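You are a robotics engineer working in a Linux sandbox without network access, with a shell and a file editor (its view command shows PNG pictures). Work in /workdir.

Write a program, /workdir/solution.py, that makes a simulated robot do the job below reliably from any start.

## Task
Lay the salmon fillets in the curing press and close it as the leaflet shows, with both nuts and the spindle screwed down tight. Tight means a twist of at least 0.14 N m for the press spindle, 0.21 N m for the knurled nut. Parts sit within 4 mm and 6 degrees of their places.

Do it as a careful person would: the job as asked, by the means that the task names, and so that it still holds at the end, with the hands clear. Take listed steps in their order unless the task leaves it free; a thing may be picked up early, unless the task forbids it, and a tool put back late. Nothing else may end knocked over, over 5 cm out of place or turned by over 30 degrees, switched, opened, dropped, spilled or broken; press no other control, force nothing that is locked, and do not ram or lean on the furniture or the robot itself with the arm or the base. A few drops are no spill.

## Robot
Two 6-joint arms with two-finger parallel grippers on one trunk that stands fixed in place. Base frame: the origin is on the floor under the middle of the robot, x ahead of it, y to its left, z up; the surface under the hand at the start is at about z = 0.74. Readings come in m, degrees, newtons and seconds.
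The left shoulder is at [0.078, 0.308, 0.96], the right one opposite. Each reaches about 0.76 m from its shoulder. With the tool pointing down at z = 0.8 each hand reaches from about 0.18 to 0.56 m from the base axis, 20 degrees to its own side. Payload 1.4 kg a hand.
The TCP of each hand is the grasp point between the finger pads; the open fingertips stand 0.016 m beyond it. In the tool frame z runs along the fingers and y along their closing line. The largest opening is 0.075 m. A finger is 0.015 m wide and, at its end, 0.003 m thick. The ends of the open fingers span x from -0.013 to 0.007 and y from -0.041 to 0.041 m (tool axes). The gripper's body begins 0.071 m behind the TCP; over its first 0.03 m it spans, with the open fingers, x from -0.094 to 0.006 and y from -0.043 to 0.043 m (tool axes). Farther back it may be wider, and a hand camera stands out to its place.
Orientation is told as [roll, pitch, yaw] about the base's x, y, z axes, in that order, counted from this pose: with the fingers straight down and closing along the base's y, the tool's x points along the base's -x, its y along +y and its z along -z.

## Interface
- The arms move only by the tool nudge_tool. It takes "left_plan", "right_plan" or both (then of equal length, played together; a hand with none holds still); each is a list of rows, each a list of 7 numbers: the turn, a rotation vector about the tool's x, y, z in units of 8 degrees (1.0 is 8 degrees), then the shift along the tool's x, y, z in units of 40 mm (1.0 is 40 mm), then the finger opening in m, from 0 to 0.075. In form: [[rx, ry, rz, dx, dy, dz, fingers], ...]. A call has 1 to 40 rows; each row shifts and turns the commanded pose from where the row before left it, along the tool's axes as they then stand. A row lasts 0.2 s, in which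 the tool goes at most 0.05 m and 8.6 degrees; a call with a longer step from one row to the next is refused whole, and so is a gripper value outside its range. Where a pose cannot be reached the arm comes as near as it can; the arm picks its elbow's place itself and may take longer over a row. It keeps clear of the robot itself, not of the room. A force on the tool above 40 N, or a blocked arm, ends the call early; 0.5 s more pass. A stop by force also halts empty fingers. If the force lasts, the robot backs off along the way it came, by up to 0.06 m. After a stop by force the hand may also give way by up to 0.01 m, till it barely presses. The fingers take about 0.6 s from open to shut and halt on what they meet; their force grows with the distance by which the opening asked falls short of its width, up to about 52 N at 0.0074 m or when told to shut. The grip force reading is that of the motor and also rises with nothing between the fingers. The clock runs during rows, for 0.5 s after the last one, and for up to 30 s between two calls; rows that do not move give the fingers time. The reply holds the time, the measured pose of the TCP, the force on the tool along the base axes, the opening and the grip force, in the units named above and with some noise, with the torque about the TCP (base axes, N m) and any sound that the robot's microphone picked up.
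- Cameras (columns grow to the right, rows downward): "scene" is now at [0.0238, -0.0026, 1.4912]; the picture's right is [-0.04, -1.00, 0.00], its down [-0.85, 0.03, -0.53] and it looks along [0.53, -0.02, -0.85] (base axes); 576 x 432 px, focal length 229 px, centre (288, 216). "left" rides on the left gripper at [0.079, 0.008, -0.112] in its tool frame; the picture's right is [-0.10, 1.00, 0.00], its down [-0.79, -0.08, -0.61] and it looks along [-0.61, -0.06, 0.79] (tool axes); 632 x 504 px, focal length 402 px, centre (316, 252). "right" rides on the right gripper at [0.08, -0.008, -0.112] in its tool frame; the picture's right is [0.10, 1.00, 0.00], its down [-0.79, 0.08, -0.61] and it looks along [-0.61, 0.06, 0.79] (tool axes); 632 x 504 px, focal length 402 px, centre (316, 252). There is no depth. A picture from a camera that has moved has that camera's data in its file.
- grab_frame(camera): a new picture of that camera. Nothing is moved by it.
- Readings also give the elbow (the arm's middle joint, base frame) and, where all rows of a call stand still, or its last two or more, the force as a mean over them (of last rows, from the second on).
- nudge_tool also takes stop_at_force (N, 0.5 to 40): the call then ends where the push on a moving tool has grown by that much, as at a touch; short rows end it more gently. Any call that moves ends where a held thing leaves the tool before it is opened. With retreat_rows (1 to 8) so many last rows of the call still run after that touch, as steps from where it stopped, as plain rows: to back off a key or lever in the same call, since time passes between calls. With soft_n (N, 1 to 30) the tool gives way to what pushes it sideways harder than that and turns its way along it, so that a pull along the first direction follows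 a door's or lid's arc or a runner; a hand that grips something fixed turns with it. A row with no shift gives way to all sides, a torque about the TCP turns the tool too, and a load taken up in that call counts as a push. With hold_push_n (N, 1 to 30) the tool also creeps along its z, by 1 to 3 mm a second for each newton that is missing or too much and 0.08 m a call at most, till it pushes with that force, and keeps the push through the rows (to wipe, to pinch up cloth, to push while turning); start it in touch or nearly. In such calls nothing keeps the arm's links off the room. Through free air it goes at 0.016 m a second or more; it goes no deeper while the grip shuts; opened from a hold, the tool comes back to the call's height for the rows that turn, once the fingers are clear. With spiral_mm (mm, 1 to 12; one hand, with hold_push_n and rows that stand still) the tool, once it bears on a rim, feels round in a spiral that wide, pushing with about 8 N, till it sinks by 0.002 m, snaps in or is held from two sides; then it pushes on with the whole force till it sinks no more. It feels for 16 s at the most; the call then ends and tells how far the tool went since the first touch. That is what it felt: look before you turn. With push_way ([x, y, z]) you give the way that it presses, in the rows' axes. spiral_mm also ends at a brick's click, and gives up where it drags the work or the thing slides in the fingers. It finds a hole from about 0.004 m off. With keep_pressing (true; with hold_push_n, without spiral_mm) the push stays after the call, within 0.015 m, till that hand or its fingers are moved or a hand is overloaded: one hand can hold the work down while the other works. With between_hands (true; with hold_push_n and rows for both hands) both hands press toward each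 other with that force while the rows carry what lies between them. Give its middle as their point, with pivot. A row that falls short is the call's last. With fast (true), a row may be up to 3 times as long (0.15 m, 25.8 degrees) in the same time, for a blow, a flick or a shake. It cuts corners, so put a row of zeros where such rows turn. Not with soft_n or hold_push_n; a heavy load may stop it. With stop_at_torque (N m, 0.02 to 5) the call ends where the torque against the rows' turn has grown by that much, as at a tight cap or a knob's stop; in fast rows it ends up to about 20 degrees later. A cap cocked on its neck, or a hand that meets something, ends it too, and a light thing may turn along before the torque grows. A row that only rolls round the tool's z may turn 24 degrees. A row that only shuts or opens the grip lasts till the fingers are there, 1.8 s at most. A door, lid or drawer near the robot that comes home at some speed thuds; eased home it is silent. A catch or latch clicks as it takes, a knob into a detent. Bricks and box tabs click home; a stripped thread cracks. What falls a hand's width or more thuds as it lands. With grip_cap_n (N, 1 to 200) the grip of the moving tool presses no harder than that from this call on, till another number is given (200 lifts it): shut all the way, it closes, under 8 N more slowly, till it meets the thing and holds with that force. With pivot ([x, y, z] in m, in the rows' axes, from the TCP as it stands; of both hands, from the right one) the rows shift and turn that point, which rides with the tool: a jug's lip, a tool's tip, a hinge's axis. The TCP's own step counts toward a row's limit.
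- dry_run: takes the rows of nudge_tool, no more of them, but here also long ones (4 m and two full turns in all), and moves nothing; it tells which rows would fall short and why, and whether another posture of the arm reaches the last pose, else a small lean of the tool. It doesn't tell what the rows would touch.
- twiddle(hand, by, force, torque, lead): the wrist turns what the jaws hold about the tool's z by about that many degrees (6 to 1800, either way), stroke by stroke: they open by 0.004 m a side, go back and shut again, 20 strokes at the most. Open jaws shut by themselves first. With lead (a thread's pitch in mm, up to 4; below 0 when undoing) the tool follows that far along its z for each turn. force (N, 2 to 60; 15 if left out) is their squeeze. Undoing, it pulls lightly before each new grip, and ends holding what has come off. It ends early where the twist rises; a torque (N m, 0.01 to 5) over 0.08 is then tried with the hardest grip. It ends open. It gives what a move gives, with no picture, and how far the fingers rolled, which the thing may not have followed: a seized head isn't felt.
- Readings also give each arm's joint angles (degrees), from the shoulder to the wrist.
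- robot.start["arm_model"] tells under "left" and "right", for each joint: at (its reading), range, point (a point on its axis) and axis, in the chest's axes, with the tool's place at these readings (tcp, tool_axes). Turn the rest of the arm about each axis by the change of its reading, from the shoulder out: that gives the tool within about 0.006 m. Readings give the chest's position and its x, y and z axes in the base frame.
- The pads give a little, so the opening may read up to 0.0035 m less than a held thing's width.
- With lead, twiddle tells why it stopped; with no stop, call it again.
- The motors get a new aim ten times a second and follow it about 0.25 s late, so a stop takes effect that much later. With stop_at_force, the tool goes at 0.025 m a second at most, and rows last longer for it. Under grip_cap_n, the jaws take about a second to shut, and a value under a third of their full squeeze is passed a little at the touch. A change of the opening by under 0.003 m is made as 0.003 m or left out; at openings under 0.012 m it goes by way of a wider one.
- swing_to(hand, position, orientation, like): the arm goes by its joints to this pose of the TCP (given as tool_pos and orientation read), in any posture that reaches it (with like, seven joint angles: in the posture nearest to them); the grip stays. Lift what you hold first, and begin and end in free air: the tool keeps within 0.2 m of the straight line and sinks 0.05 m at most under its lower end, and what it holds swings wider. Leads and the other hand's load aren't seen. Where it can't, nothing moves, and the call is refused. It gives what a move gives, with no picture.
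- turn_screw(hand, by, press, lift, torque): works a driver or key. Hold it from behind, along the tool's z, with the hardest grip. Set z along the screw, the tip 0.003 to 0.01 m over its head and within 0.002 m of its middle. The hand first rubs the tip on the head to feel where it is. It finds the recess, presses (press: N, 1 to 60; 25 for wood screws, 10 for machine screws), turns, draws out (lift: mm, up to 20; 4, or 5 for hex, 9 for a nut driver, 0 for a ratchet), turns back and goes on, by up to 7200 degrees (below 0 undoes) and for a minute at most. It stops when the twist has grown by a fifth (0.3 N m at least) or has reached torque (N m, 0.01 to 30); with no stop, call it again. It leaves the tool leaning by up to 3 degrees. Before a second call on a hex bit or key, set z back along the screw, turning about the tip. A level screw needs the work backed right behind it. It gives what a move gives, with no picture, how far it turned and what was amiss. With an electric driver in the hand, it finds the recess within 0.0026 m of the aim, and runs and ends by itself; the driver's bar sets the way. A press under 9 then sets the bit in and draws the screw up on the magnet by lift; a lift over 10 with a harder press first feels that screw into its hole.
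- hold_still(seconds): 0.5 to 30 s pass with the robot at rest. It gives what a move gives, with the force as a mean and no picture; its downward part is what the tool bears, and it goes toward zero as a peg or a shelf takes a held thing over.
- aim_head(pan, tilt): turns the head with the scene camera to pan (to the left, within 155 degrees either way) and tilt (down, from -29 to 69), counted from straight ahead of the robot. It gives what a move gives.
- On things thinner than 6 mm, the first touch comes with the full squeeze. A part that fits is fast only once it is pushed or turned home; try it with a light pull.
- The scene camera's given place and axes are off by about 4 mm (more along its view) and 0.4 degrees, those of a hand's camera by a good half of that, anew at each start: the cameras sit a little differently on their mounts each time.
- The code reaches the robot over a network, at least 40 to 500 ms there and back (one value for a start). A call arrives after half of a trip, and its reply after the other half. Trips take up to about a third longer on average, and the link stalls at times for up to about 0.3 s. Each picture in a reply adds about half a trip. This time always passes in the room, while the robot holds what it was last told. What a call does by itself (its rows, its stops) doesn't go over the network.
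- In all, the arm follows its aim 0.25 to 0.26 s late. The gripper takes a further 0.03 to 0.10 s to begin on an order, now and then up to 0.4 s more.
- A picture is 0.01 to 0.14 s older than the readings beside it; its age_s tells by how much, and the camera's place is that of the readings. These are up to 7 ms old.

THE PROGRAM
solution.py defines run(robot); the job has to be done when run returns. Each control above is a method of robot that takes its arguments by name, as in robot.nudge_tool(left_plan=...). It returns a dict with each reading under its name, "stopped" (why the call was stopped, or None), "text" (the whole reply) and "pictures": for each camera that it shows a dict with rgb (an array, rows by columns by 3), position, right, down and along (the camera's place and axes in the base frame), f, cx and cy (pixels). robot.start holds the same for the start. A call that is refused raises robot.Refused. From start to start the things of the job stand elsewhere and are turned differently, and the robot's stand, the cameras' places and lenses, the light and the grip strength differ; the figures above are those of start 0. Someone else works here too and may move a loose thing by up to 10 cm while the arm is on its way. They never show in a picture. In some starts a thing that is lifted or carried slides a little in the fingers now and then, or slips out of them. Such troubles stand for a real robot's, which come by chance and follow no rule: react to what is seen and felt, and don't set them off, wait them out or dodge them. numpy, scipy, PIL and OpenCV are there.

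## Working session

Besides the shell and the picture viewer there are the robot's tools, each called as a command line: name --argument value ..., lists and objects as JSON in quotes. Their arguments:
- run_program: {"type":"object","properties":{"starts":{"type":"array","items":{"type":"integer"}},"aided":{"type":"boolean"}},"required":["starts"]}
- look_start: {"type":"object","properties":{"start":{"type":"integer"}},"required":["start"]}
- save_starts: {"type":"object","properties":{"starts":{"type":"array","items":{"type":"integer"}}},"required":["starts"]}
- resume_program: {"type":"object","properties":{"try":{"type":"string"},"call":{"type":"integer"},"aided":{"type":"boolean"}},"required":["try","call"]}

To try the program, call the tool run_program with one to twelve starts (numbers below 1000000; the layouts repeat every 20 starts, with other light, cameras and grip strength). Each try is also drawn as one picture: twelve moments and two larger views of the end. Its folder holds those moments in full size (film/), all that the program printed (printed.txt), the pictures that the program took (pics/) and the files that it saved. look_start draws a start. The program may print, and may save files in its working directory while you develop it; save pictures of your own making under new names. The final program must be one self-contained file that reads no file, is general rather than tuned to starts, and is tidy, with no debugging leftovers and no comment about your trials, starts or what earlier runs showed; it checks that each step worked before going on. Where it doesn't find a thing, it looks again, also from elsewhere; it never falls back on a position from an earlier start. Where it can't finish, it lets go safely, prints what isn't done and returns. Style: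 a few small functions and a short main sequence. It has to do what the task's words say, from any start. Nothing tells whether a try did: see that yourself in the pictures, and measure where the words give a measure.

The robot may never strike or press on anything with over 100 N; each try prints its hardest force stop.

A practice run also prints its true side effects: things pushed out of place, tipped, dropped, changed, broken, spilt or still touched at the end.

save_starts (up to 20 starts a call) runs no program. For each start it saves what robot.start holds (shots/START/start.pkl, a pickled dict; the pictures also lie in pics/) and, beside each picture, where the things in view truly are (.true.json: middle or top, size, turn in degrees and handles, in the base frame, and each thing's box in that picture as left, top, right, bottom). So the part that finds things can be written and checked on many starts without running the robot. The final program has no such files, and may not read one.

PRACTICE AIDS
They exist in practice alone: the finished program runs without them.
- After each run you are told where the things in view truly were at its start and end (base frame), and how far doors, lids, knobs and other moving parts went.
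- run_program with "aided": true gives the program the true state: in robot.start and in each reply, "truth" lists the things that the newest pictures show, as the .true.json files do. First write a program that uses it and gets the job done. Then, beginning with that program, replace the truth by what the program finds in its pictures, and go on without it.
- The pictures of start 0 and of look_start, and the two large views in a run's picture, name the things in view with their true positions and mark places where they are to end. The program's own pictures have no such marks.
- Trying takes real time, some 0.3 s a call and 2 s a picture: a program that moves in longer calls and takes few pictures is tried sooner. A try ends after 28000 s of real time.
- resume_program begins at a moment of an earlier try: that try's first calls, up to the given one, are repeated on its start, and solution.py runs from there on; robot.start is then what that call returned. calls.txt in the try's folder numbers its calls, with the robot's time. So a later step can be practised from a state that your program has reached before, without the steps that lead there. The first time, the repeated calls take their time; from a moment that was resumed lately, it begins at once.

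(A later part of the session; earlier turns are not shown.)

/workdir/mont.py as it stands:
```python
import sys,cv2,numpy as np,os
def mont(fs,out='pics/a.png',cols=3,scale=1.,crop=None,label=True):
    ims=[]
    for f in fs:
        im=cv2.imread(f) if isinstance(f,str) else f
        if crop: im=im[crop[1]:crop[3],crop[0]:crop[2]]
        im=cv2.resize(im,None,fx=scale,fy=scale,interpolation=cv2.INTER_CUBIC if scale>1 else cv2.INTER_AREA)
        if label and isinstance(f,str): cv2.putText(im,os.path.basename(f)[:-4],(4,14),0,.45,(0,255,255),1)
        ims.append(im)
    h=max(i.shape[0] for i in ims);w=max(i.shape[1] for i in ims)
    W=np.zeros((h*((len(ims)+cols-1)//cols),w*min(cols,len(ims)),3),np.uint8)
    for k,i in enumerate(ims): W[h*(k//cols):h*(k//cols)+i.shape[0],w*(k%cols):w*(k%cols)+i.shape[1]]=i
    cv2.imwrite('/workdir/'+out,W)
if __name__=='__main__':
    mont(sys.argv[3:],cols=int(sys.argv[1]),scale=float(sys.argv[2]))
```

run_program --starts '[200,218,219,221,222,224,225,226,227,228,230,233]' --aided true

```text
start 200: the program ran to its end; ended at 2585 s after 1387 calls; force stops 0; side effects: none; picture: runs/045_start200/film.png
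truly, at the start (base frame, m): press base middle [0.483, 0.052, 0.822], turned -92.0 degrees; curing dish middle [0.41, 0.313, 0.758], turned -88.0 degrees; drain rack middle [0.551, 0.307, 0.769], turned -94.0 degrees; salmon fillet middle [0.419, -0.144, 0.761], turned -96.0 degrees; lemon slice middle [0.6, -0.437, 0.745], turned -83.0 degrees; cucumber slice middle [0.79, -0.255, 0.745], turned 90.0 degrees; salmon fillet middle [0.426, -0.273, 0.761], turned -150.0 degrees; lemon slice middle [0.347, -0.438, 0.745], turned 117.0 degrees; cucumber slice middle [0.475, -0.418, 0.745], turned 26.0 degrees; juniper sachet middle [0.367, 0.023, 0.749], turned -174.0 degrees; press plate middle [0.589, -0.182, 0.753], turned -172.0 degrees; press beam middle [0.637, 0.065, 0.75], turned -92.0 degrees; collar middle [0.554, 0.467, 0.744], turned 6.0 degrees; collar middle [0.649, 0.298, 0.744], turned -110.0 degrees; press spindle middle [0.728, -0.151, 0.756], turned -171.0 degrees; knurled nut middle [0.362, 0.144, 0.748], turned 136.0 degrees
truly, at the end (base frame, m): press base middle [0.483, 0.052, 0.822], turned -92.0 degrees; curing dish middle [0.481, 0.052, 0.782], turned -92.0 degrees; drain rack middle [0.482, 0.052, 0.797], turned 88.0 degrees; salmon fillet middle [0.48, 0.007, 0.789], turned -91.0 degrees; salmon fillet middle [0.483, 0.098, 0.789], turned -92.0 degrees; press plate middle [0.483, 0.052, 0.825], turned -92.0 degrees; thrust cap middle [0.483, 0.052, 0.838], turned -38.0 degrees; press beam middle [0.483, 0.052, 0.878], turned -92.0 degrees; collar middle [0.488, 0.17, 0.892], turned -118.0 degrees; press spindle middle [0.483, 0.052, 0.885], turned -93.0 degrees; knurled nut middle [0.488, 0.17, 0.905], turned 174.0 degrees; knurled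 nut middle [0.477, -0.066, 0.905], turned 40.0 degrees; fish board middle [0.412, -0.239, 0.744], turned -93.0 degrees; lemon peel tube middle [0.487, 0.72, 0.807], turned -90.0 degrees
The press is packed and screwed down.

start 218: the program ran to its end; ended at 2328 s after 1188 calls; force stops 0; side effects: none; picture: runs/045_start218/film.png
truly, at the start (base frame, m): press base middle [0.457, -0.06, 0.822], turned -90.0 degrees; curing dish middle [0.384, 0.187, 0.758], turned 91.0 degrees; drain rack middle [0.517, 0.215, 0.769], turned -90.0 degrees; salmon fillet middle [0.386, -0.252, 0.761], turned -92.0 degrees; lemon slice middle [0.311, -0.557, 0.745], turned 99.0 degrees; cucumber slice middle [0.535, -0.54, 0.745], turned -65.0 degrees; salmon fillet middle [0.387, -0.327, 0.761], turned -86.0 degrees; lemon slice middle [0.358, -0.421, 0.753], turned 98.0 degrees; cucumber slice middle [0.447, -0.541, 0.745], turned -161.0 degrees; juniper sachet middle [0.339, -0.106, 0.749], turned 15.0 degrees; press plate middle [0.522, -0.315, 0.753], turned -90.0 degrees; thrust cap middle [0.697, -0.256, 0.748], turned -13.0 degrees; press beam middle [0.569, -0.023, 0.75], turned -89.0 degrees; collar middle [0.287, 0.23, 0.744], turned 101.0 degrees; collar middle [0.593, 0.354, 0.744], turned -70.0 degrees; press spindle middle [0.766, -0.122, 0.756], turned 4.0 degrees
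truly, at the end (base frame, m): press base middle [0.457, -0.06, 0.822], turned -90.0 degrees; curing dish middle [0.457, -0.061, 0.782], turned 90.0 degrees; drain rack middle [0.458, -0.059, 0.797], turned -91.0 degrees; salmon fillet middle [0.456, -0.105, 0.789], turned -90.0 degrees; salmon fillet middle [0.457, -0.014, 0.789], turned -90.0 degrees; press plate middle [0.457, -0.061, 0.825], turned -92.0 degrees; thrust cap middle [0.456, -0.061, 0.838], turned 15.0 degrees; press beam middle [0.456, -0.06, 0.878], turned -90.0 degrees; collar middle [0.456, -0.178, 0.892], turned 14.0 degrees; collar middle [0.457, 0.057, 0.892], turned -82.0 degrees; press spindle middle [0.456, -0.06, 0.885], turned 134.0 degrees; knurled nut middle [0.457, 0.058, 0.905], turned 175.0 degrees; knurled nut middle [0.456, -0.178, 0.905], turned -82.0 degrees; lemon peel tube middle [0.437, 0.62, 0.807], turned -90.0 degrees; fish board middle [0.387, -0.347, 0.744], turned -89.0 degrees; cardamom tube middle [0.437, 0.675, 0.807], turned -90.0 degrees
The press is packed and screwed down.

start 219: the program ran to its end; ended at 2590 s after 1411 calls; force stops 0; side effects: none; picture: runs/045_start219/film.png
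truly, at the start (base frame, m): press base middle [0.49, -0.014, 0.822], turned -89.0 degrees; curing dish middle [0.357, 0.286, 0.758], turned -88.0 degrees; drain rack middle [0.516, 0.307, 0.769], turned -91.0 degrees; salmon fillet middle [0.372, -0.215, 0.761], turned -93.0 degrees; lemon slice middle [0.3, -0.356, 0.75], turned -165.0 degrees; cucumber slice middle [0.313, -0.494, 0.745], turned -13.0 degrees; salmon fillet middle [0.407, -0.394, 0.761], turned -40.0 degrees; lemon slice middle [0.506, -0.455, 0.745], turned -46.0 degrees; cucumber slice middle [0.756, -0.367, 0.745], turned 90.0 degrees; juniper sachet middle [0.351, -0.083, 0.749], turned -2.0 degrees; press plate middle [0.522, -0.265, 0.753], turned -90.0 degrees; thrust cap middle [0.437, -0.496, 0.748], turned -69.0 degrees; press beam middle [0.602, -0.01, 0.75], turned -90.0 degrees; collar middle [0.612, 0.38, 0.744], turned 136.0 degrees; collar middle [0.317, 0.027, 0.744], turned -32.0 degrees; press spindle middle [0.611, -0.484, 0.756], turned -81.0 degrees
truly, at the end (base frame, m): press base middle [0.489, -0.014, 0.822], turned -89.0 degrees; curing dish middle [0.49, -0.012, 0.782], turned -89.0 degrees; drain rack middle [0.489, -0.015, 0.797], turned -89.0 degrees; salmon fillet middle [0.491, -0.06, 0.789], turned -89.0 degrees; salmon fillet middle [0.489, 0.032, 0.789], turned -89.0 degrees; juniper sachet middle [0.493, -0.015, 0.785], turned 91.0 degrees; press plate middle [0.493, -0.017, 0.825], turned -88.0 degrees; thrust cap middle [0.493, -0.018, 0.838], turned 12.0 degrees; press beam middle [0.489, -0.014, 0.878], turned -89.0 degrees; collar middle [0.487, 0.104, 0.892], turned 110.0 degrees; collar middle [0.491, -0.132, 0.892], turned -88.0 degrees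; press spindle middle [0.489, -0.014, 0.885], turned 17.0 degrees; knurled nut middle [0.487, 0.104, 0.905], turned -68.0 degrees; knurled nut middle [0.491, -0.132, 0.905], turned 1.0 degrees; fish board middle [0.372, -0.31, 0.744], turned -90.0 degrees; lemon peel tube middle [0.437, 0.67, 0.807], turned -90.0 degrees
The press is packed and screwed down.

start 221: the program ran to its end; ended at 2470 s after 1185 calls; force stops 0; side effects: none; picture: runs/045_start221/film.png
truly, at the start (base frame, m): press base middle [0.457, 0.04, 0.822], turned -90.0 degrees; curing dish middle [0.37, 0.315, 0.758], turned -103.0 degrees; drain rack middle [0.517, 0.315, 0.769], turned -90.0 degrees; salmon fillet middle [0.435, -0.344, 0.758], turned -130.0 degrees; lemon slice middle [0.287, -0.184, 0.751], turned -94.0 degrees; cucumber slice middle [0.322, -0.309, 0.753], turned 80.0 degrees; salmon fillet middle [0.354, -0.237, 0.761], turned -89.0 degrees; lemon slice middle [0.321, -0.438, 0.745], turned -143.0 degrees; cucumber slice middle [0.478, -0.222, 0.745], turned -152.0 degrees; juniper sachet middle [0.322, 0.068, 0.749], turned -6.0 degrees; press plate middle [0.594, -0.22, 0.753], turned -84.0 degrees; thrust cap middle [0.477, -0.444, 0.748], turned 100.0 degrees; press beam middle [0.689, -0.001, 0.75], turned -6.0 degrees; collar middle [0.504, 0.44, 0.744], turned 137.0 degrees; collar middle [0.562, 0.469, 0.744], turned -54.0 degrees; press spindle middle [0.75, -0.199, 0.756], turned -115.0 degrees
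truly, at the end (base frame, m): press base middle [0.457, 0.04, 0.822], turned -90.0 degrees; curing dish middle [0.457, 0.041, 0.782], turned 90.0 degrees; drain rack middle [0.457, 0.039, 0.797], turned 90.0 degrees; salmon fillet middle [0.456, 0.085, 0.789], turned -90.0 degrees; salmon fillet middle [0.457, -0.005, 0.789], turned -90.0 degrees; press plate middle [0.456, 0.041, 0.825], turned -90.0 degrees; thrust cap middle [0.457, 0.041, 0.838], turned -169.0 degrees; press beam middle [0.456, 0.04, 0.878], turned 90.0 degrees; collar middle [0.457, 0.157, 0.892], turned -78.0 degrees; press spindle middle [0.456, 0.04, 0.885], turned 59.0 degrees; knurled nut middle [0.457, 0.158, 0.905], turned -40.0 degrees; knurled nut middle [0.457, -0.078, 0.905], turned 175.0 degrees; fish board middle [0.353, -0.257, 0.744], turned -92.0 degrees; lemon peel tube middle [0.437, 0.72, 0.807], turned -90.0 degrees; cardamom tube middle [0.437, 0.775, 0.807], turned -90.0 degrees; pink pepper tube middle [0.497, 0.72, 0.807], turned -90.0 degrees
The press is packed and screwed down.

start 222: the program ran to its end; ended at 2443 s after 1274 calls; force stops 0; side effects: none; picture: runs/045_start222/film.png
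truly, at the start (base frame, m): press base middle [0.477, -0.056, 0.822], turned -95.0 degrees; curing dish middle [0.377, 0.242, 0.758], turned -88.0 degrees; drain rack middle [0.517, 0.215, 0.769], turned -90.0 degrees; salmon fillet middle [0.309, -0.3, 0.761], turned 130.0 degrees; lemon slice middle [0.495, -0.501, 0.745], turned 32.0 degrees; cucumber slice middle [0.384, -0.406, 0.753], turned -96.0 degrees; salmon fillet middle [0.364, -0.558, 0.753], turned -87.0 degrees; lemon slice middle [0.404, -0.302, 0.753], turned 106.0 degrees; cucumber slice middle [0.498, -0.428, 0.745], turned 123.0 degrees; juniper sachet middle [0.329, -0.039, 0.749], turned -161.0 degrees; press plate middle [0.548, -0.282, 0.753], turned -6.0 degrees; press beam middle [0.605, -0.067, 0.75], turned -90.0 degrees; collar middle [0.481, 0.379, 0.744], turned -40.0 degrees; collar middle [0.605, 0.184, 0.744], turned 44.0 degrees; press spindle middle [0.592, -0.401, 0.777], turned 175.0 degrees; knurled nut middle [0.284, -0.129, 0.748], turned 80.0 degrees
truly, at the end (base frame, m): press base middle [0.475, -0.055, 0.822], turned -94.0 degrees; curing dish middle [0.476, -0.054, 0.782], turned -94.0 degrees; drain rack middle [0.477, -0.054, 0.797], turned -94.0 degrees; salmon fillet middle [0.472, -0.099, 0.789], turned 86.0 degrees; salmon fillet middle [0.479, -0.009, 0.789], turned -93.0 degrees; juniper sachet middle [0.473, -0.055, 0.785], turned 86.0 degrees; press plate middle [0.477, -0.056, 0.825], turned 86.0 degrees; thrust cap middle [0.477, -0.056, 0.838], turned 23.0 degrees; press beam middle [0.474, -0.054, 0.878], turned -94.0 degrees; collar middle [0.482, 0.063, 0.892], turned -84.0 degrees; collar middle [0.467, -0.172, 0.892], turned -18.0 degrees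; press spindle middle [0.474, -0.054, 0.885], turned 160.0 degrees; knurled nut middle [0.483, 0.063, 0.905], turned 161.0 degrees; knurled nut middle [0.467, -0.172, 0.905], turned -39.0 degrees; fish board middle [0.36, -0.358, 0.744], turned -96.0 degrees; lemon peel tube middle [0.437, 0.62, 0.807], turned -90.0 degrees
The press is packed and screwed down.

start 224: the program ran to its end; ended at 3245 s after 1403 calls; force stops 0; side effects: none; picture: runs/045_start224/film.png
truly, at the start (base frame, m): press base middle [0.488, 0.037, 0.822], turned -91.0 degrees; curing dish middle [0.37, 0.308, 0.758], turned -92.0 degrees; drain rack middle [0.5, 0.312, 0.769], turned -90.0 degrees; salmon fillet middle [0.354, -0.168, 0.761], turned -83.0 degrees; lemon slice middle [0.424, -0.321, 0.753], turned 94.0 degrees; cucumber slice middle [0.31, -0.453, 0.745], turned 149.0 degrees; salmon fillet middle [0.367, -0.242, 0.761], turned -77.0 degrees; lemon slice middle [0.31, -0.372, 0.749], turned -46.0 degrees; cucumber slice middle [0.518, -0.433, 0.745], turned 21.0 degrees; juniper sachet middle [0.315, 0.044, 0.749], turned 113.0 degrees; press plate middle [0.522, -0.215, 0.753], turned -90.0 degrees; thrust cap middle [0.709, -0.184, 0.748], turned 73.0 degrees; press beam middle [0.602, 0.04, 0.75], turned -90.0 degrees; collar middle [0.596, 0.408, 0.744], turned 97.0 degrees; collar middle [0.611, 0.234, 0.744], turned -105.0 degrees; press spindle middle [0.719, -0.285, 0.756], turned 68.0 degrees
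truly, at the end (base frame, m): press base middle [0.488, 0.038, 0.822], turned -91.0 degrees; curing dish middle [0.489, 0.037, 0.782], turned 89.0 degrees; drain rack middle [0.489, 0.04, 0.797], turned -91.0 degrees; salmon fillet middle [0.486, -0.006, 0.789], turned -91.0 degrees; salmon fillet middle [0.49, 0.086, 0.789], turned -90.0 degrees; press plate middle [0.489, 0.039, 0.825], turned -91.0 degrees; thrust cap middle [0.489, 0.039, 0.838], turned 101.0 degrees; press beam middle [0.488, 0.039, 0.878], turned -91.0 degrees; collar middle [0.491, 0.156, 0.892], turned 114.0 degrees; press spindle middle [0.719, -0.285, 0.756], turned 68.0 degrees; knurled nut middle [0.491, 0.156, 0.905], turned 6.0 degrees; knurled nut middle [0.486, -0.08, 0.905], turned 38.0 degrees; fish board middle [0.37, -0.261, 0.744], turned -80.0 degrees; lemon peel tube middle [0.437, 0.72, 0.807], turned -90.0 degrees; pink pepper tube middle [0.497, 0.72, 0.807], turned -90.0 degrees
Stopped, as the press spindle is not in its place. Not done: press spindle

start 225: the program ran to its end; ended at 2752 s after 1207 calls; force stops 0; side effects: none; picture: runs/045_start225/film.png
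truly, at the start (base frame, m): press base middle [0.48, 0.121, 0.822], turned -89.0 degrees; curing dish middle [0.366, 0.416, 0.758], turned 85.0 degrees; drain rack middle [0.51, 0.381, 0.769], turned -88.0 degrees; salmon fillet middle [0.372, -0.082, 0.761], turned -94.0 degrees; lemon slice middle [0.302, -0.228, 0.752], turned 150.0 degrees; cucumber slice middle [0.709, -0.24, 0.745], turned -141.0 degrees; salmon fillet middle [0.37, -0.157, 0.761], turned -88.0 degrees; lemon slice middle [0.461, -0.385, 0.745], turned -139.0 degrees; cucumber slice middle [0.436, -0.294, 0.751], turned -88.0 degrees; juniper sachet middle [0.325, 0.1, 0.749], turned -3.0 degrees; press plate middle [0.536, -0.199, 0.753], turned 2.0 degrees; thrust cap middle [0.709, -0.062, 0.748], turned -105.0 degrees; press beam middle [0.611, 0.111, 0.75], turned -90.0 degrees; collar middle [0.601, 0.476, 0.744], turned -92.0 degrees; press spindle middle [0.592, -0.377, 0.756], turned -31.0 degrees; knurled nut middle [0.33, 0.026, 0.748], turned 139.0 degrees
truly, at the end (base frame, m): press base middle [0.48, 0.121, 0.822], turned -89.0 degrees; curing dish middle [0.481, 0.121, 0.782], turned -89.0 degrees; drain rack middle [0.481, 0.124, 0.797], turned 91.0 degrees; salmon fillet middle [0.483, 0.075, 0.789], turned -89.0 degrees; salmon fillet middle [0.48, 0.168, 0.789], turned -88.0 degrees; press plate middle [0.481, 0.121, 0.825], turned 91.0 degrees; thrust cap middle [0.481, 0.121, 0.838], turned -91.0 degrees; press beam middle [0.479, 0.121, 0.878], turned -89.0 degrees; collar middle [0.477, 0.239, 0.892], turned -91.0 degrees; press spindle middle [0.479, 0.121, 0.885], turned 78.0 degrees; knurled nut middle [0.478, 0.239, 0.905], turned -169.0 degrees; knurled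 nut middle [0.481, 0.003, 0.905], turned -53.0 degrees; lemon peel tube middle [0.437, 0.77, 0.807], turned -90.0 degrees; fish board middle [0.37, -0.177, 0.744], turned -91.0 degrees
The press is packed and screwed down.

start 226: the program ran to its end; ended at 2498 s after 1323 calls; force stops 0; side effects: none; picture: runs/045_start226/film.png
truly, at the start (base frame, m): press base middle [0.54, 0.051, 0.822], turned -90.0 degrees; curing dish middle [0.431, 0.32, 0.758], turned -93.0 degrees; drain rack middle [0.573, 0.317, 0.769], turned -92.0 degrees; salmon fillet middle [0.373, -0.125, 0.761], turned -177.0 degrees; lemon slice middle [0.349, -0.386, 0.75], turned 126.0 degrees; cucumber slice middle [0.465, -0.425, 0.745], turned -26.0 degrees; salmon fillet middle [0.405, -0.223, 0.761], turned -84.0 degrees; lemon slice middle [0.413, -0.356, 0.753], turned -174.0 degrees; cucumber slice middle [0.713, -0.386, 0.745], turned -28.0 degrees; juniper sachet middle [0.4, -0.003, 0.749], turned 148.0 degrees; press plate middle [0.58, -0.207, 0.753], turned -94.0 degrees; thrust cap middle [0.556, -0.436, 0.748], turned 8.0 degrees; press beam middle [0.652, 0.04, 0.75], turned -90.0 degrees; collar middle [0.662, 0.37, 0.744], turned -90.0 degrees; collar middle [0.447, 0.485, 0.744], turned 62.0 degrees; press spindle middle [0.794, -0.201, 0.756], turned 133.0 degrees
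truly, at the end (base frame, m): press base middle [0.538, 0.048, 0.822], turned -90.0 degrees; curing dish middle [0.539, 0.046, 0.782], turned 90.0 degrees; drain rack middle [0.537, 0.047, 0.797], turned -90.0 degrees; salmon fillet middle [0.538, 0.094, 0.789], turned -90.0 degrees; salmon fillet middle [0.537, 0.003, 0.789], turned -90.0 degrees; press plate middle [0.537, 0.047, 0.825], turned -90.0 degrees; thrust cap middle [0.538, 0.047, 0.838], turned 85.0 degrees; press beam middle [0.537, 0.048, 0.878], turned -90.0 degrees; collar middle [0.538, 0.165, 0.892], turned 8.0 degrees; press spindle middle [0.537, 0.048, 0.885], turned -33.0 degrees; knurled nut middle [0.538, 0.166, 0.905], turned 74.0 degrees; knurled nut middle [0.537, -0.07, 0.905], turned -157.0 degrees; fish board middle [0.406, -0.243, 0.744], turned -87.0 degrees; lemon peel tube middle [0.487, 0.72, 0.807], turned -90.0 degrees
The press is packed and screwed down.

start 227: the program ran to its end; ended at 2140 s after 836 calls; force stops 0; side effects: cure nut1 on the floor; picture: runs/045_start227/film.png
truly, at the start (base frame, m): press base middle [0.462, 0.049, 0.822], turned -92.0 degrees; curing dish middle [0.358, 0.343, 0.758], turned 79.0 degrees; drain rack middle [0.512, 0.314, 0.769], turned -91.0 degrees; salmon fillet middle [0.359, -0.162, 0.761], turned -91.0 degrees; lemon slice middle [0.312, -0.434, 0.745], turned -110.0 degrees; cucumber slice middle [0.356, -0.365, 0.753], turned 101.0 degrees; salmon fillet middle [0.375, -0.295, 0.761], turned -94.0 degrees; lemon slice middle [0.473, -0.377, 0.745], turned 99.0 degrees; cucumber slice middle [0.427, -0.45, 0.745], turned 114.0 degrees; juniper sachet middle [0.338, 0.056, 0.749], turned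 18.0 degrees; press plate middle [0.517, -0.221, 0.753], turned -93.0 degrees; thrust cap middle [0.653, -0.135, 0.748], turned 98.0 degrees; press beam middle [0.691, -0.015, 0.75], turned -158.0 degrees; collar middle [0.507, 0.48, 0.744], turned -174.0 degrees; collar middle [0.582, 0.451, 0.744], turned -48.0 degrees; press spindle middle [0.668, -0.251, 0.756], turned -129.0 degrees
truly, at the end (base frame, m): press base middle [0.462, 0.048, 0.822], turned -93.0 degrees; curing dish middle [0.463, 0.047, 0.782], turned -92.0 degrees; drain rack middle [0.463, 0.05, 0.797], turned 88.0 degrees; salmon fillet middle [0.46, 0.005, 0.789], turned -92.0 degrees; salmon fillet middle [0.464, 0.096, 0.789], turned -92.0 degrees; press plate middle [0.462, 0.047, 0.825], turned -93.0 degrees; thrust cap middle [0.463, 0.047, 0.838], turned 145.0 degrees; press beam middle [0.462, 0.049, 0.878], turned -93.0 degrees; collar middle [0.468, 0.166, 0.892], turned 159.0 degrees; collar middle [0.457, -0.069, 0.892], turned -97.0 degrees; press spindle middle [0.668, -0.251, 0.756], turned -129.0 degrees; knurled nut middle [0.457, -0.07, 0.911], turned -4.0 degrees; fish board middle [0.363, -0.257, 0.744], turned -88.0 degrees; lemon peel tube middle [0.437, 0.72, 0.807], turned -90.0 degrees; pink pepper tube middle [0.497, 0.72, 0.807], turned -90.0 degrees
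Stopped, as the knurled nut is not in its place. Not done: knurled nut, knurled nut, press spindle

start 228: the program ran to its end; ended at 2396 s after 1281 calls; force stops 0; side effects: none; picture: runs/045_start228/film.png
truly, at the start (base frame, m): press base middle [0.513, 0.095, 0.822], turned -87.0 degrees; curing dish middle [0.416, 0.36, 0.758], turned -93.0 degrees; drain rack middle [0.565, 0.36, 0.769], turned -94.0 degrees; salmon fillet middle [0.44, -0.097, 0.761], turned 101.0 degrees; cucumber slice middle [0.387, -0.395, 0.745], turned 90.0 degrees; salmon fillet middle [0.365, -0.228, 0.761], turned -32.0 degrees; lemon slice middle [0.472, -0.345, 0.751], turned 124.0 degrees; cucumber slice middle [0.745, -0.196, 0.745], turned 124.0 degrees; juniper sachet middle [0.368, 0.117, 0.749], turned -168.0 degrees; press plate middle [0.568, -0.152, 0.753], turned -91.0 degrees; thrust cap middle [0.747, -0.278, 0.748], turned 124.0 degrees; press beam middle [0.653, 0.106, 0.75], turned -92.0 degrees; collar middle [0.447, 0.508, 0.744], turned 60.0 degrees; collar middle [0.662, 0.36, 0.744], turned -90.0 degrees; press spindle middle [0.675, -0.106, 0.756], turned 89.0 degrees; knurled nut middle [0.351, 0.213, 0.748], turned -81.0 degrees
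truly, at the end (base frame, m): press base middle [0.513, 0.095, 0.822], turned -87.0 degrees; curing dish middle [0.514, 0.094, 0.782], turned 93.0 degrees; drain rack middle [0.514, 0.095, 0.797], turned 93.0 degrees; salmon fillet middle [0.516, 0.05, 0.789], turned 94.0 degrees; salmon fillet middle [0.512, 0.143, 0.789], turned -86.0 degrees; press plate middle [0.515, 0.094, 0.825], turned -87.0 degrees; thrust cap middle [0.515, 0.093, 0.838], turned -172.0 degrees; press beam middle [0.513, 0.095, 0.878], turned -87.0 degrees; collar middle [0.508, 0.212, 0.892], turned -111.0 degrees; press spindle middle [0.513, 0.095, 0.885], turned 66.0 degrees; knurled nut middle [0.508, 0.213, 0.905], turned 33.0 degrees; knurled nut middle [0.518, -0.023, 0.905], turned -6.0 degrees; fish board middle [0.422, -0.21, 0.744], turned -90.0 degrees
The press is packed and screwed down.

start 230: the program ran to its end; ended at 918 s after 361 calls; force stops 0; side effects: none; picture: runs/045_start230/film.png
truly, at the start (base frame, m): press base middle [0.477, 0.058, 0.822], turned -86.0 degrees; curing dish middle [0.369, 0.365, 0.758], turned -86.0 degrees; drain rack middle [0.517, 0.315, 0.769], turned -90.0 degrees; salmon fillet middle [0.765, -0.238, 0.753], turned -157.0 degrees; lemon slice middle [0.328, -0.166, 0.753], turned 157.0 degrees; cucumber slice middle [0.311, -0.371, 0.753], turned -68.0 degrees; salmon fillet middle [0.362, -0.256, 0.761], turned -64.0 degrees; lemon slice middle [0.348, -0.442, 0.745], turned 91.0 degrees; cucumber slice middle [0.588, -0.438, 0.745], turned -116.0 degrees; juniper sachet middle [0.324, 0.115, 0.749], turned 109.0 degrees; press plate middle [0.509, -0.202, 0.753], turned -94.0 degrees; thrust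 cap middle [0.474, -0.334, 0.748], turned -60.0 degrees; press beam middle [0.602, 0.04, 0.75], turned -90.0 degrees; collar middle [0.514, 0.444, 0.744], turned -9.0 degrees; collar middle [0.606, 0.267, 0.744], turned 56.0 degrees; press spindle middle [0.462, -0.405, 0.756], turned -76.0 degrees
truly, at the end (base frame, m): press base middle [0.477, 0.058, 0.822], turned -86.0 degrees; curing dish middle [0.477, 0.058, 0.782], turned 94.0 degrees; drain rack middle [0.477, 0.059, 0.797], turned 94.0 degrees; salmon fillet middle [0.48, 0.014, 0.789], turned -85.0 degrees; lemon slice middle [0.33, -0.165, 0.753], turned 158.0 degrees; cucumber slice middle [0.315, -0.37, 0.753], turned -68.0 degrees; salmon fillet middle [0.459, -0.331, 0.766], turned 170.0 degrees; lemon slice middle [0.348, -0.442, 0.745], turned 91.0 degrees; cucumber slice middle [0.588, -0.438, 0.745], turned -116.0 degrees; juniper sachet middle [0.324, 0.115, 0.749], turned 109.0 degrees; press plate middle [0.509, -0.202, 0.753], turned -94.0 degrees; press beam middle [0.602, 0.04, 0.75], turned -90.0 degrees; collar middle [0.514, 0.444, 0.744], turned -9.0 degrees; collar middle [0.606, 0.267, 0.744], turned 56.0 degrees; press spindle middle [0.462, -0.405, 0.756], turned -76.0 degrees; knurled nut middle [0.329, 0.04, 0.748], turned 131.0 degrees
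Stopped, as the salmon fillet is not in its place. Not done: drain rack, salmon fillet, salmon fillet, juniper sachet, cucumber slice, lemon slice, lemon slice, cucumber slice, press plate, thrust cap, press beam, collar, collar, knurled nut, knurled nut, press spindle

start 233: the program ran to its end; ended at 2665 s after 1276 calls; force stops 0; side effects: none; picture: runs/045_start233/film.png
truly, at the start (base frame, m): press base middle [0.475, 0.05, 0.822], turned -86.0 degrees; curing dish middle [0.345, 0.331, 0.758], turned -91.0 degrees; drain rack middle [0.493, 0.335, 0.769], turned -101.0 degrees; salmon fillet middle [0.703, -0.149, 0.753], turned 121.0 degrees; lemon slice middle [0.425, -0.161, 0.753], turned 123.0 degrees; cucumber slice middle [0.41, -0.288, 0.753], turned -89.0 degrees; salmon fillet middle [0.327, -0.178, 0.761], turned -35.0 degrees; lemon slice middle [0.385, -0.432, 0.745], turned 10.0 degrees; cucumber slice middle [0.537, -0.425, 0.745], turned -38.0 degrees; juniper sachet middle [0.335, -0.008, 0.749], turned 144.0 degrees; press plate middle [0.527, -0.22, 0.753], turned -89.0 degrees; thrust cap middle [0.509, -0.336, 0.748], turned -91.0 degrees; press beam middle [0.602, 0.04, 0.75], turned -90.0 degrees; collar middle [0.51, 0.518, 0.744], turned -109.0 degrees; press spindle middle [0.742, -0.299, 0.756], turned 131.0 degrees; knurled nut middle [0.345, 0.097, 0.748], turned 140.0 degrees
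truly, at the end (base frame, m): press base middle [0.476, 0.05, 0.822], turned -85.0 degrees; curing dish middle [0.476, 0.049, 0.782], turned 95.0 degrees; drain rack middle [0.475, 0.051, 0.797], turned 95.0 degrees; salmon fillet middle [0.473, 0.096, 0.789], turned 95.0 degrees; salmon fillet middle [0.479, 0.004, 0.789], turned -85.0 degrees; press plate middle [0.477, 0.05, 0.825], turned -84.0 degrees; thrust cap middle [0.477, 0.049, 0.838], turned -4.0 degrees; press beam middle [0.476, 0.051, 0.878], turned -85.0 degrees; collar middle [0.467, 0.168, 0.892], turned -144.0 degrees; press spindle middle [0.476, 0.051, 0.885], turned -130.0 degrees; knurled nut middle [0.467, 0.168, 0.905], turned 69.0 degrees; knurled nut middle [0.485, -0.067, 0.905], turned -105.0 degrees; lemon peel tube middle [0.437, 0.72, 0.807], turned -90.0 degrees; fish board middle [0.38, -0.245, 0.744], turned -88.0 degrees; cardamom tube middle [0.437, 0.775, 0.807], turned -90.0 degrees; pink pepper tube middle [0.497, 0.72, 0.807], turned -90.0 degrees
The press is packed and screwed down.
```

```bash
cd /workdir && ./st.sh 45 2>&1 | cut -c1-220 | head -150; cat st.sh ev.sh lg.sh m.sh
```

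```text
== 045_start200 [1387 2585.1] END cpu 459 takes 20 pulls 8
 239: cucumber slice has moved; 708: press beam has moved; 763: collar is not where it was;
== 045_start218 [1188 2328.3] END cpu 378 takes 19 pulls 0
 1019: press spindle has moved;
== 045_start219 [1411 2589.6] END cpu 433 takes 23 pulls 0
 197: salmon fillet is not in the hand as it should be; 212: salmon fillet has moved; 263: right arm was stopped: stopped in row 7 (right hand): the held thing left the tool; the com; [617: 1139.8] PRINT press beam: ther
== 045_start221 [1185 2470.1] END cpu 387 takes 21 pulls 1
 195: juniper sachet is not where it was; 410: right arm was stopped: stopped in row 4 (right hand): the held thing left the tool; the com;
== 045_start222 [1274 2442.8] END cpu 408 takes 19 pulls 1
 550: press beam has moved; 625: collar has shifted in the hand;
== 045_start224 [1403 3244.5] END cpu 734 takes 23 pulls 2
 [524: 1031.4] PRINT press plate: there is no room at the thrust cap; 532: press beam has moved; 672: collar does not go on; 686: collar has moved; 1108: press spindle has moved x7; 1110: press spindle is not where it wa
== 045_start225 [1207 2751.5] END cpu 430 takes 19 pulls 3
 411: cucumber slice has moved; 495: thrust cap has moved x2; 501: thrust cap is not where it was;
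== 045_start226 [1323 2497.5] END cpu 430 takes 20 pulls 2
 121: left arm was stopped: stopped in row 6 (left hand): the held thing left the tool; the comma; 526: press beam has moved; 1130: press spindle is not where it was;
== 045_start227 [836 2139.8] END cpu 885 takes 16 pulls 4
 227: juniper sachet cannot be gripped x13; 680: right arm was stopped: stopped in row 4 (right hand): the held thing left the tool; the com; 732: knurled nut has moved x28; 748: knurled nut is not where it was x6; 833: 
== 045_start228 [1281 2396.0] END cpu 392 takes 21 pulls 1
 422: cucumber slice has moved; 615: collar is not where it was; 659: collar has moved; 763: left arm was stopped: stopped in row 4 (left hand): the held thing left the tool; the comma;
== 045_start230 [361  917.5] END cpu 320 takes 15 pulls 1
 121: right arm was stopped: stopped in row 6 (right hand): the held thing left the tool; the com; 203: salmon fillet has moved x26; 207: salmon fillet is not where it was x10;
== 045_start233 [1276 2664.9] END cpu 428 takes 22 pulls 1
 34: curing dish is not where it was; 498: right arm was stopped: stopped in row 5 (right hand): the held thing left the tool; the com; 596: press beam has moved; 729: right arm was stopped: stopped in row 1 (right hand)
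#!/bin/bash
# st.sh RUN [starts]: troubles by start
r=$(printf %03d $1); shift
for d in $(if [ $# = 0 ]; then ls -dv runs/${r}_start*; else for s in $@; do echo runs/${r}_start$s; done; fi); do echo "== ${d#runs/} $(tail -1 $d/log.txt | cut -c1-40) takes $(grep -ac TAKE $d/log.txt) pulls $(grep -ac PULL $d/log.txt)"; grep -a -E "PRINT|Error" $d/log.txt | grep -a -v -E "PRINT (Stopped|The press)" | sed -E 's/^\[ *([0-9]+) [^]]*\] PRINT [^:]*: the /\1 /' | cut -c1-95 | awk '{c=$1; $1=""; if(!($0 in n)){o[++k]=$0; f[$0]=c}; n[$0]++} END{for(i=1;i<=k;i++) printf " %s:%s%s;", f[o[i]], o[i], (n[o[i]]>1?" x" n[o[i]]:""); if(k) print ""}'; done
#!/bin/bash
# ev.sh run start [from to]: events in one line
awk -v a=${3:-0} -v b=${4:-99999} '{n=$0; sub(/^\[ */,"",n); split(n,x," "); if (x[1]+0>=a && x[1]+0<=b) print}' runs/$(printf %03d $1)_start$2/log.txt | grep -a -E "TAKE|PULL|SPOT|PRINT|RESULT|UPSET|REFOUND|Error" | sed -E -e 's/^\[ *([0-9]+) +[0-9.]+\]/\1/' -e 's/TAKE (...)[a-z]* \[[^]]*\] (.)[a-z]* (R?)(OUGH)? cost ([0-9]+)[.0-9]* (w[0-9]+) lean ([0-9]+) tilt ([-0-9]+) swing ([-0-9]+).*/\1 \2\3 \6 l\7 t\8 s\9/' -e 's/ s-?0$//' -e 's/PULL (...).*/PULL \1/' -e 's/^[0-9]+ SPOT.*lean /> /' -e 's/PRINT [^:]*: the /! /' -e 's/(press|knurled|thrust|salmon) [a-z]+ ?//' -e 's/err\[[^]]*\]//' -e 's/ +/ /g' | awk '{k=$0; sub(/^[0-9]+ /,"",k); if(k==p){n++}else{if(n>1)printf " x%d",n; printf "%s%s",(NR>1?"; ":""),$0; n=1}; p=k} END{if(n>1)printf " x%d",n; print ""}'
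#!/bin/bash
# lg.sh run start from to
awk -v a=$3 -v b=$4 '{n=$0; sub(/^\[ */,"",n); split(n,x," "); if (x[1]+0>=a && x[1]+0<=b) print}' /workdir/runs/$(printf %03d $1)_start$2/log.txt | sed -E -e 's/^\[ *([0-9]+) +[0-9.]+\]/\1/' -e 's/look (.) [0-9.]+s/\1/' -e 's/ \| low:$//' -e 's/\[ +/[/g' -e 's/ +/ /g' -e 's/\.( |\])/\1/g' | cut -c1-170
#!/bin/bash
# m.sh cols scale run:n ...
python3 - "$@" <<'P'
import sys; sys.path.insert(0,'/workdir')
from mont import mont
import cv2,glob
ims=[]
for a in sys.argv[3:]:
    p=a.split(':'); f=glob.glob(f'/workdir/runs/{int(p[0]):03d}_start{p[1]}/d{int(p[2]):04d}.jpg')[0]; im=cv2.imread(f)
    if len(p)>3:
        x,y,w,h=map(int,p[3].split(',')); im=im[y:y+h,x:x+w]
    im=cv2.resize(im,None,fx=float(sys.argv[2]),fy=float(sys.argv[2]),interpolation=cv2.INTER_AREA)
    cv2.putText(im,':'.join(p[1:3]),(4,16),0,.55,(0,255,255),1); ims.append(im)
mont(ims,cols=int(sys.argv[1]))
P
```

```bash
cd /workdir && python3 audit.py 045 2>&1 | cut -c1-250 | head -60
```

```text
200 dis 2.0 rac 1.0 sac 2.2 fil 1.7 fil 1.6 cuc 2.4 cuc 1.6 lem 0.4 lem 0.9 pla 0.0 cap 0.0 bea 0.0
218 dis 1.0 rac 1.4 sac 1.0 fil 1.4 fil 0.0 cuc 0.0 cuc 1.4 lem 2.2 lem 1.4 pla 1.0 cap 1.4 bea 1.0
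219 dis 2.2 rac 1.0 sac 4.1 fil 1.2 fil 0.8 cuc 7.4 cuc 1.8 lem 2.3 lem 6.0 pla 5.0 cap 5.7 bea 0.0
221 dis 1.0 rac 1.0 sac 1.4 fil 1.0 fil 1.4 cuc 2.2 cuc 1.0 lem 0.0 lem 1.0 pla 1.4 cap 1.0 bea 1.0
222 dis 1.4 rac 2.2 sac 2.0 fil 1.9 fil 0.8 cuc 0.9 cuc 2.7 lem 1.5 lem 3.4 pla 2.2 cap 2.2 bea 1.4
224 dis 1.4 rac 2.2 sac 1.4 fil 2.3 fil 2.3 cuc 1.8 cuc 1.8 lem 2.5 lem 1.3 pla 1.4 cap 1.4 bea 1.0
225 dis 1.0 rac 3.2 sac 1.4 fil 2.2 fil 1.3 cuc 1.8 cuc 1.6 lem 0.5 lem 0.9 pla 1.0 cap 1.0 bea 1.0
226 dis 2.2 rac 1.4 sac 1.0 fil 1.4 fil 0.0 cuc 1.0 cuc 1.0 lem 1.0 lem 1.0 pla 1.4 cap 1.0 bea 1.0
227 dis 1.4 rac 2.2 sac 1.0 fil 3.0 fil 2.1 cuc 1.6 cuc 1.0 lem 0.5 lem 1.2 pla 1.0 cap 1.4 bea 1.0
228 dis 1.4 rac 1.0 sac 2.2 fil 1.1 fil 2.5 cuc 1.6 cuc 2.4 lem 1.4 lem 0.8 pla 2.2 cap 2.8 bea 0.0
230 dis 0.0 rac 1.0 fil 1.9
233 dis 1.0 rac 1.4 sac 1.0 fil 1.0 fil 1.0 cuc 0.9 cuc 0.9 lem 1.5 lem 1.2 pla 1.0 cap 1.4 bea 1.0
```

```bash
cd /workdir && ./st.sh 45 219 224 227 230; for s in 219 224; do ./ev.sh 45 $s | cut -c1-2500; done
```

```text
== 045_start219 [1411 2589.6] END cpu 433 takes 23 pulls 0
 197: salmon fillet is not in the hand as it should be; 212: salmon fillet has moved; 263: right arm was stopped: stopped in row 7 (right hand): the held thing left the tool; the com; [617: 1139.8] PRINT press beam: there is no room at the press beam; [628: 1159.5] PRINT press beam: there is no room at the press beam; 1204: press spindle does not go on; 1218: press spindle has moved;
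== 045_start224 [1403 3244.5] END cpu 734 takes 23 pulls 2
 [524: 1031.4] PRINT press plate: there is no room at the thrust cap; 532: press beam has moved; 672: collar does not go on; 686: collar has moved; 1108: press spindle has moved x7; 1110: press spindle is not where it was x29;
== 045_start227 [836 2139.8] END cpu 885 takes 16 pulls 4
 227: juniper sachet cannot be gripped x13; 680: right arm was stopped: stopped in row 4 (right hand): the held thing left the tool; the com; 732: knurled nut has moved x28; 748: knurled nut is not where it was x6; 833: knurled nut is out of reach x2;
== 045_start230 [361  917.5] END cpu 320 takes 15 pulls 1
 121: right arm was stopped: stopped in row 6 (right hand): the held thing left the tool; the com; 203: salmon fillet has moved x26; 207: salmon fillet is not where it was x10;
35 dis l w2 l0 t10; 82 rac l w3 l0 t45; 121 fil r w48 l0 t30; 161 fil r w48 l2 t50; 197 ! is not in the hand as it should be; 212 ! has moved; 214 fil r w48 l1 t38; 255 sac r w22 l0 t10; 263 ! right arm was stopped: stopped in row 7 (right hand): the held thing left the tool; the commanded pose is now the measured one; 268 sac l w22 l0 t20; 318 cuc r w42 l1 t54; 359 cuc l w42 l0 t20; 399 lem r w42 l16 t-15; 444 lem r w42 l0 t20; 484 cuc r w42 l0 t-0; 525 pla r w28 l0 t20; 571 cap r w37 l0 t20; 612 bea r w38 l0 t50; 617 PRINT : there is no room at the press beam; 621 bea r w38 l0 t54; 628 PRINT : there is no room at the press beam; 632 bea r w38 l0 t54; 687 col r w28 l0 t10; 741 col l w28 l0 t20; 789 nut r w30 l0 t45; 835 nut l w30 l0 t20; 1113 spi r w47 l73 t20; 1204 ! does not go on; > 74 2s; 1218 ! has moved; 1220 spi l w47 l74 t0; 1410 PRINT The packed and screwed down.
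35 dis l w2 l0 t-0; 73 rac l w3 l0 t45; 112 fil r w48 l0 t38; 146 fil l w48 l0 t58; 190 fil r w48 l1 t30; 236 sac l w22 l0 t10; 276 cuc r w42 l0 t30; 316 lem r w42 l0 t20; 355 lem r w42 l13 t30; 398 cuc r w42 l0 t10; 436 pla r w28 l0 t20; 477 cap r w37 l1 t45; 524 PRINT : there is no room at the thrust cap; 528 PULL bea; 532 ! has moved; 536 PULL bea; 550 bea r w38 l0 t38; 601 col l w28 l0 t38; 672 ! collar does not go on; > 12 13s; 686 ! collar has moved; 688 col r w28 l0 t20; 735 col l w28 l0 t20; 777 nut r w30 l0 t20; 818 nut l w30 l0 t10; 1108 ! has moved; 1110 ! is not where it was; 1114 spi r w47 l0 t45; 1116 ! has moved; 1118 ! is not where it was; 1124 ! has moved; 1126 spi rR w15 l74 t65 s30; 1130 ! is not where it was; 1137 spi lR w12 l74 t-30; 1141 ! is not where it was x4; 1181 spi lR w12 l74 t-30; 1185 ! is not where it was x13; 1298 ! has moved; 1300 ! is not where it was x2; 1313 spi lR w12 l76 t-30; 1317 ! is not where it was x5; 1382 ! has moved; 1384 ! is not where it was x2; 1400 ! has moved x2; 1402 PRINT Stopped, as the is not in its place. Not done: press spindle
```

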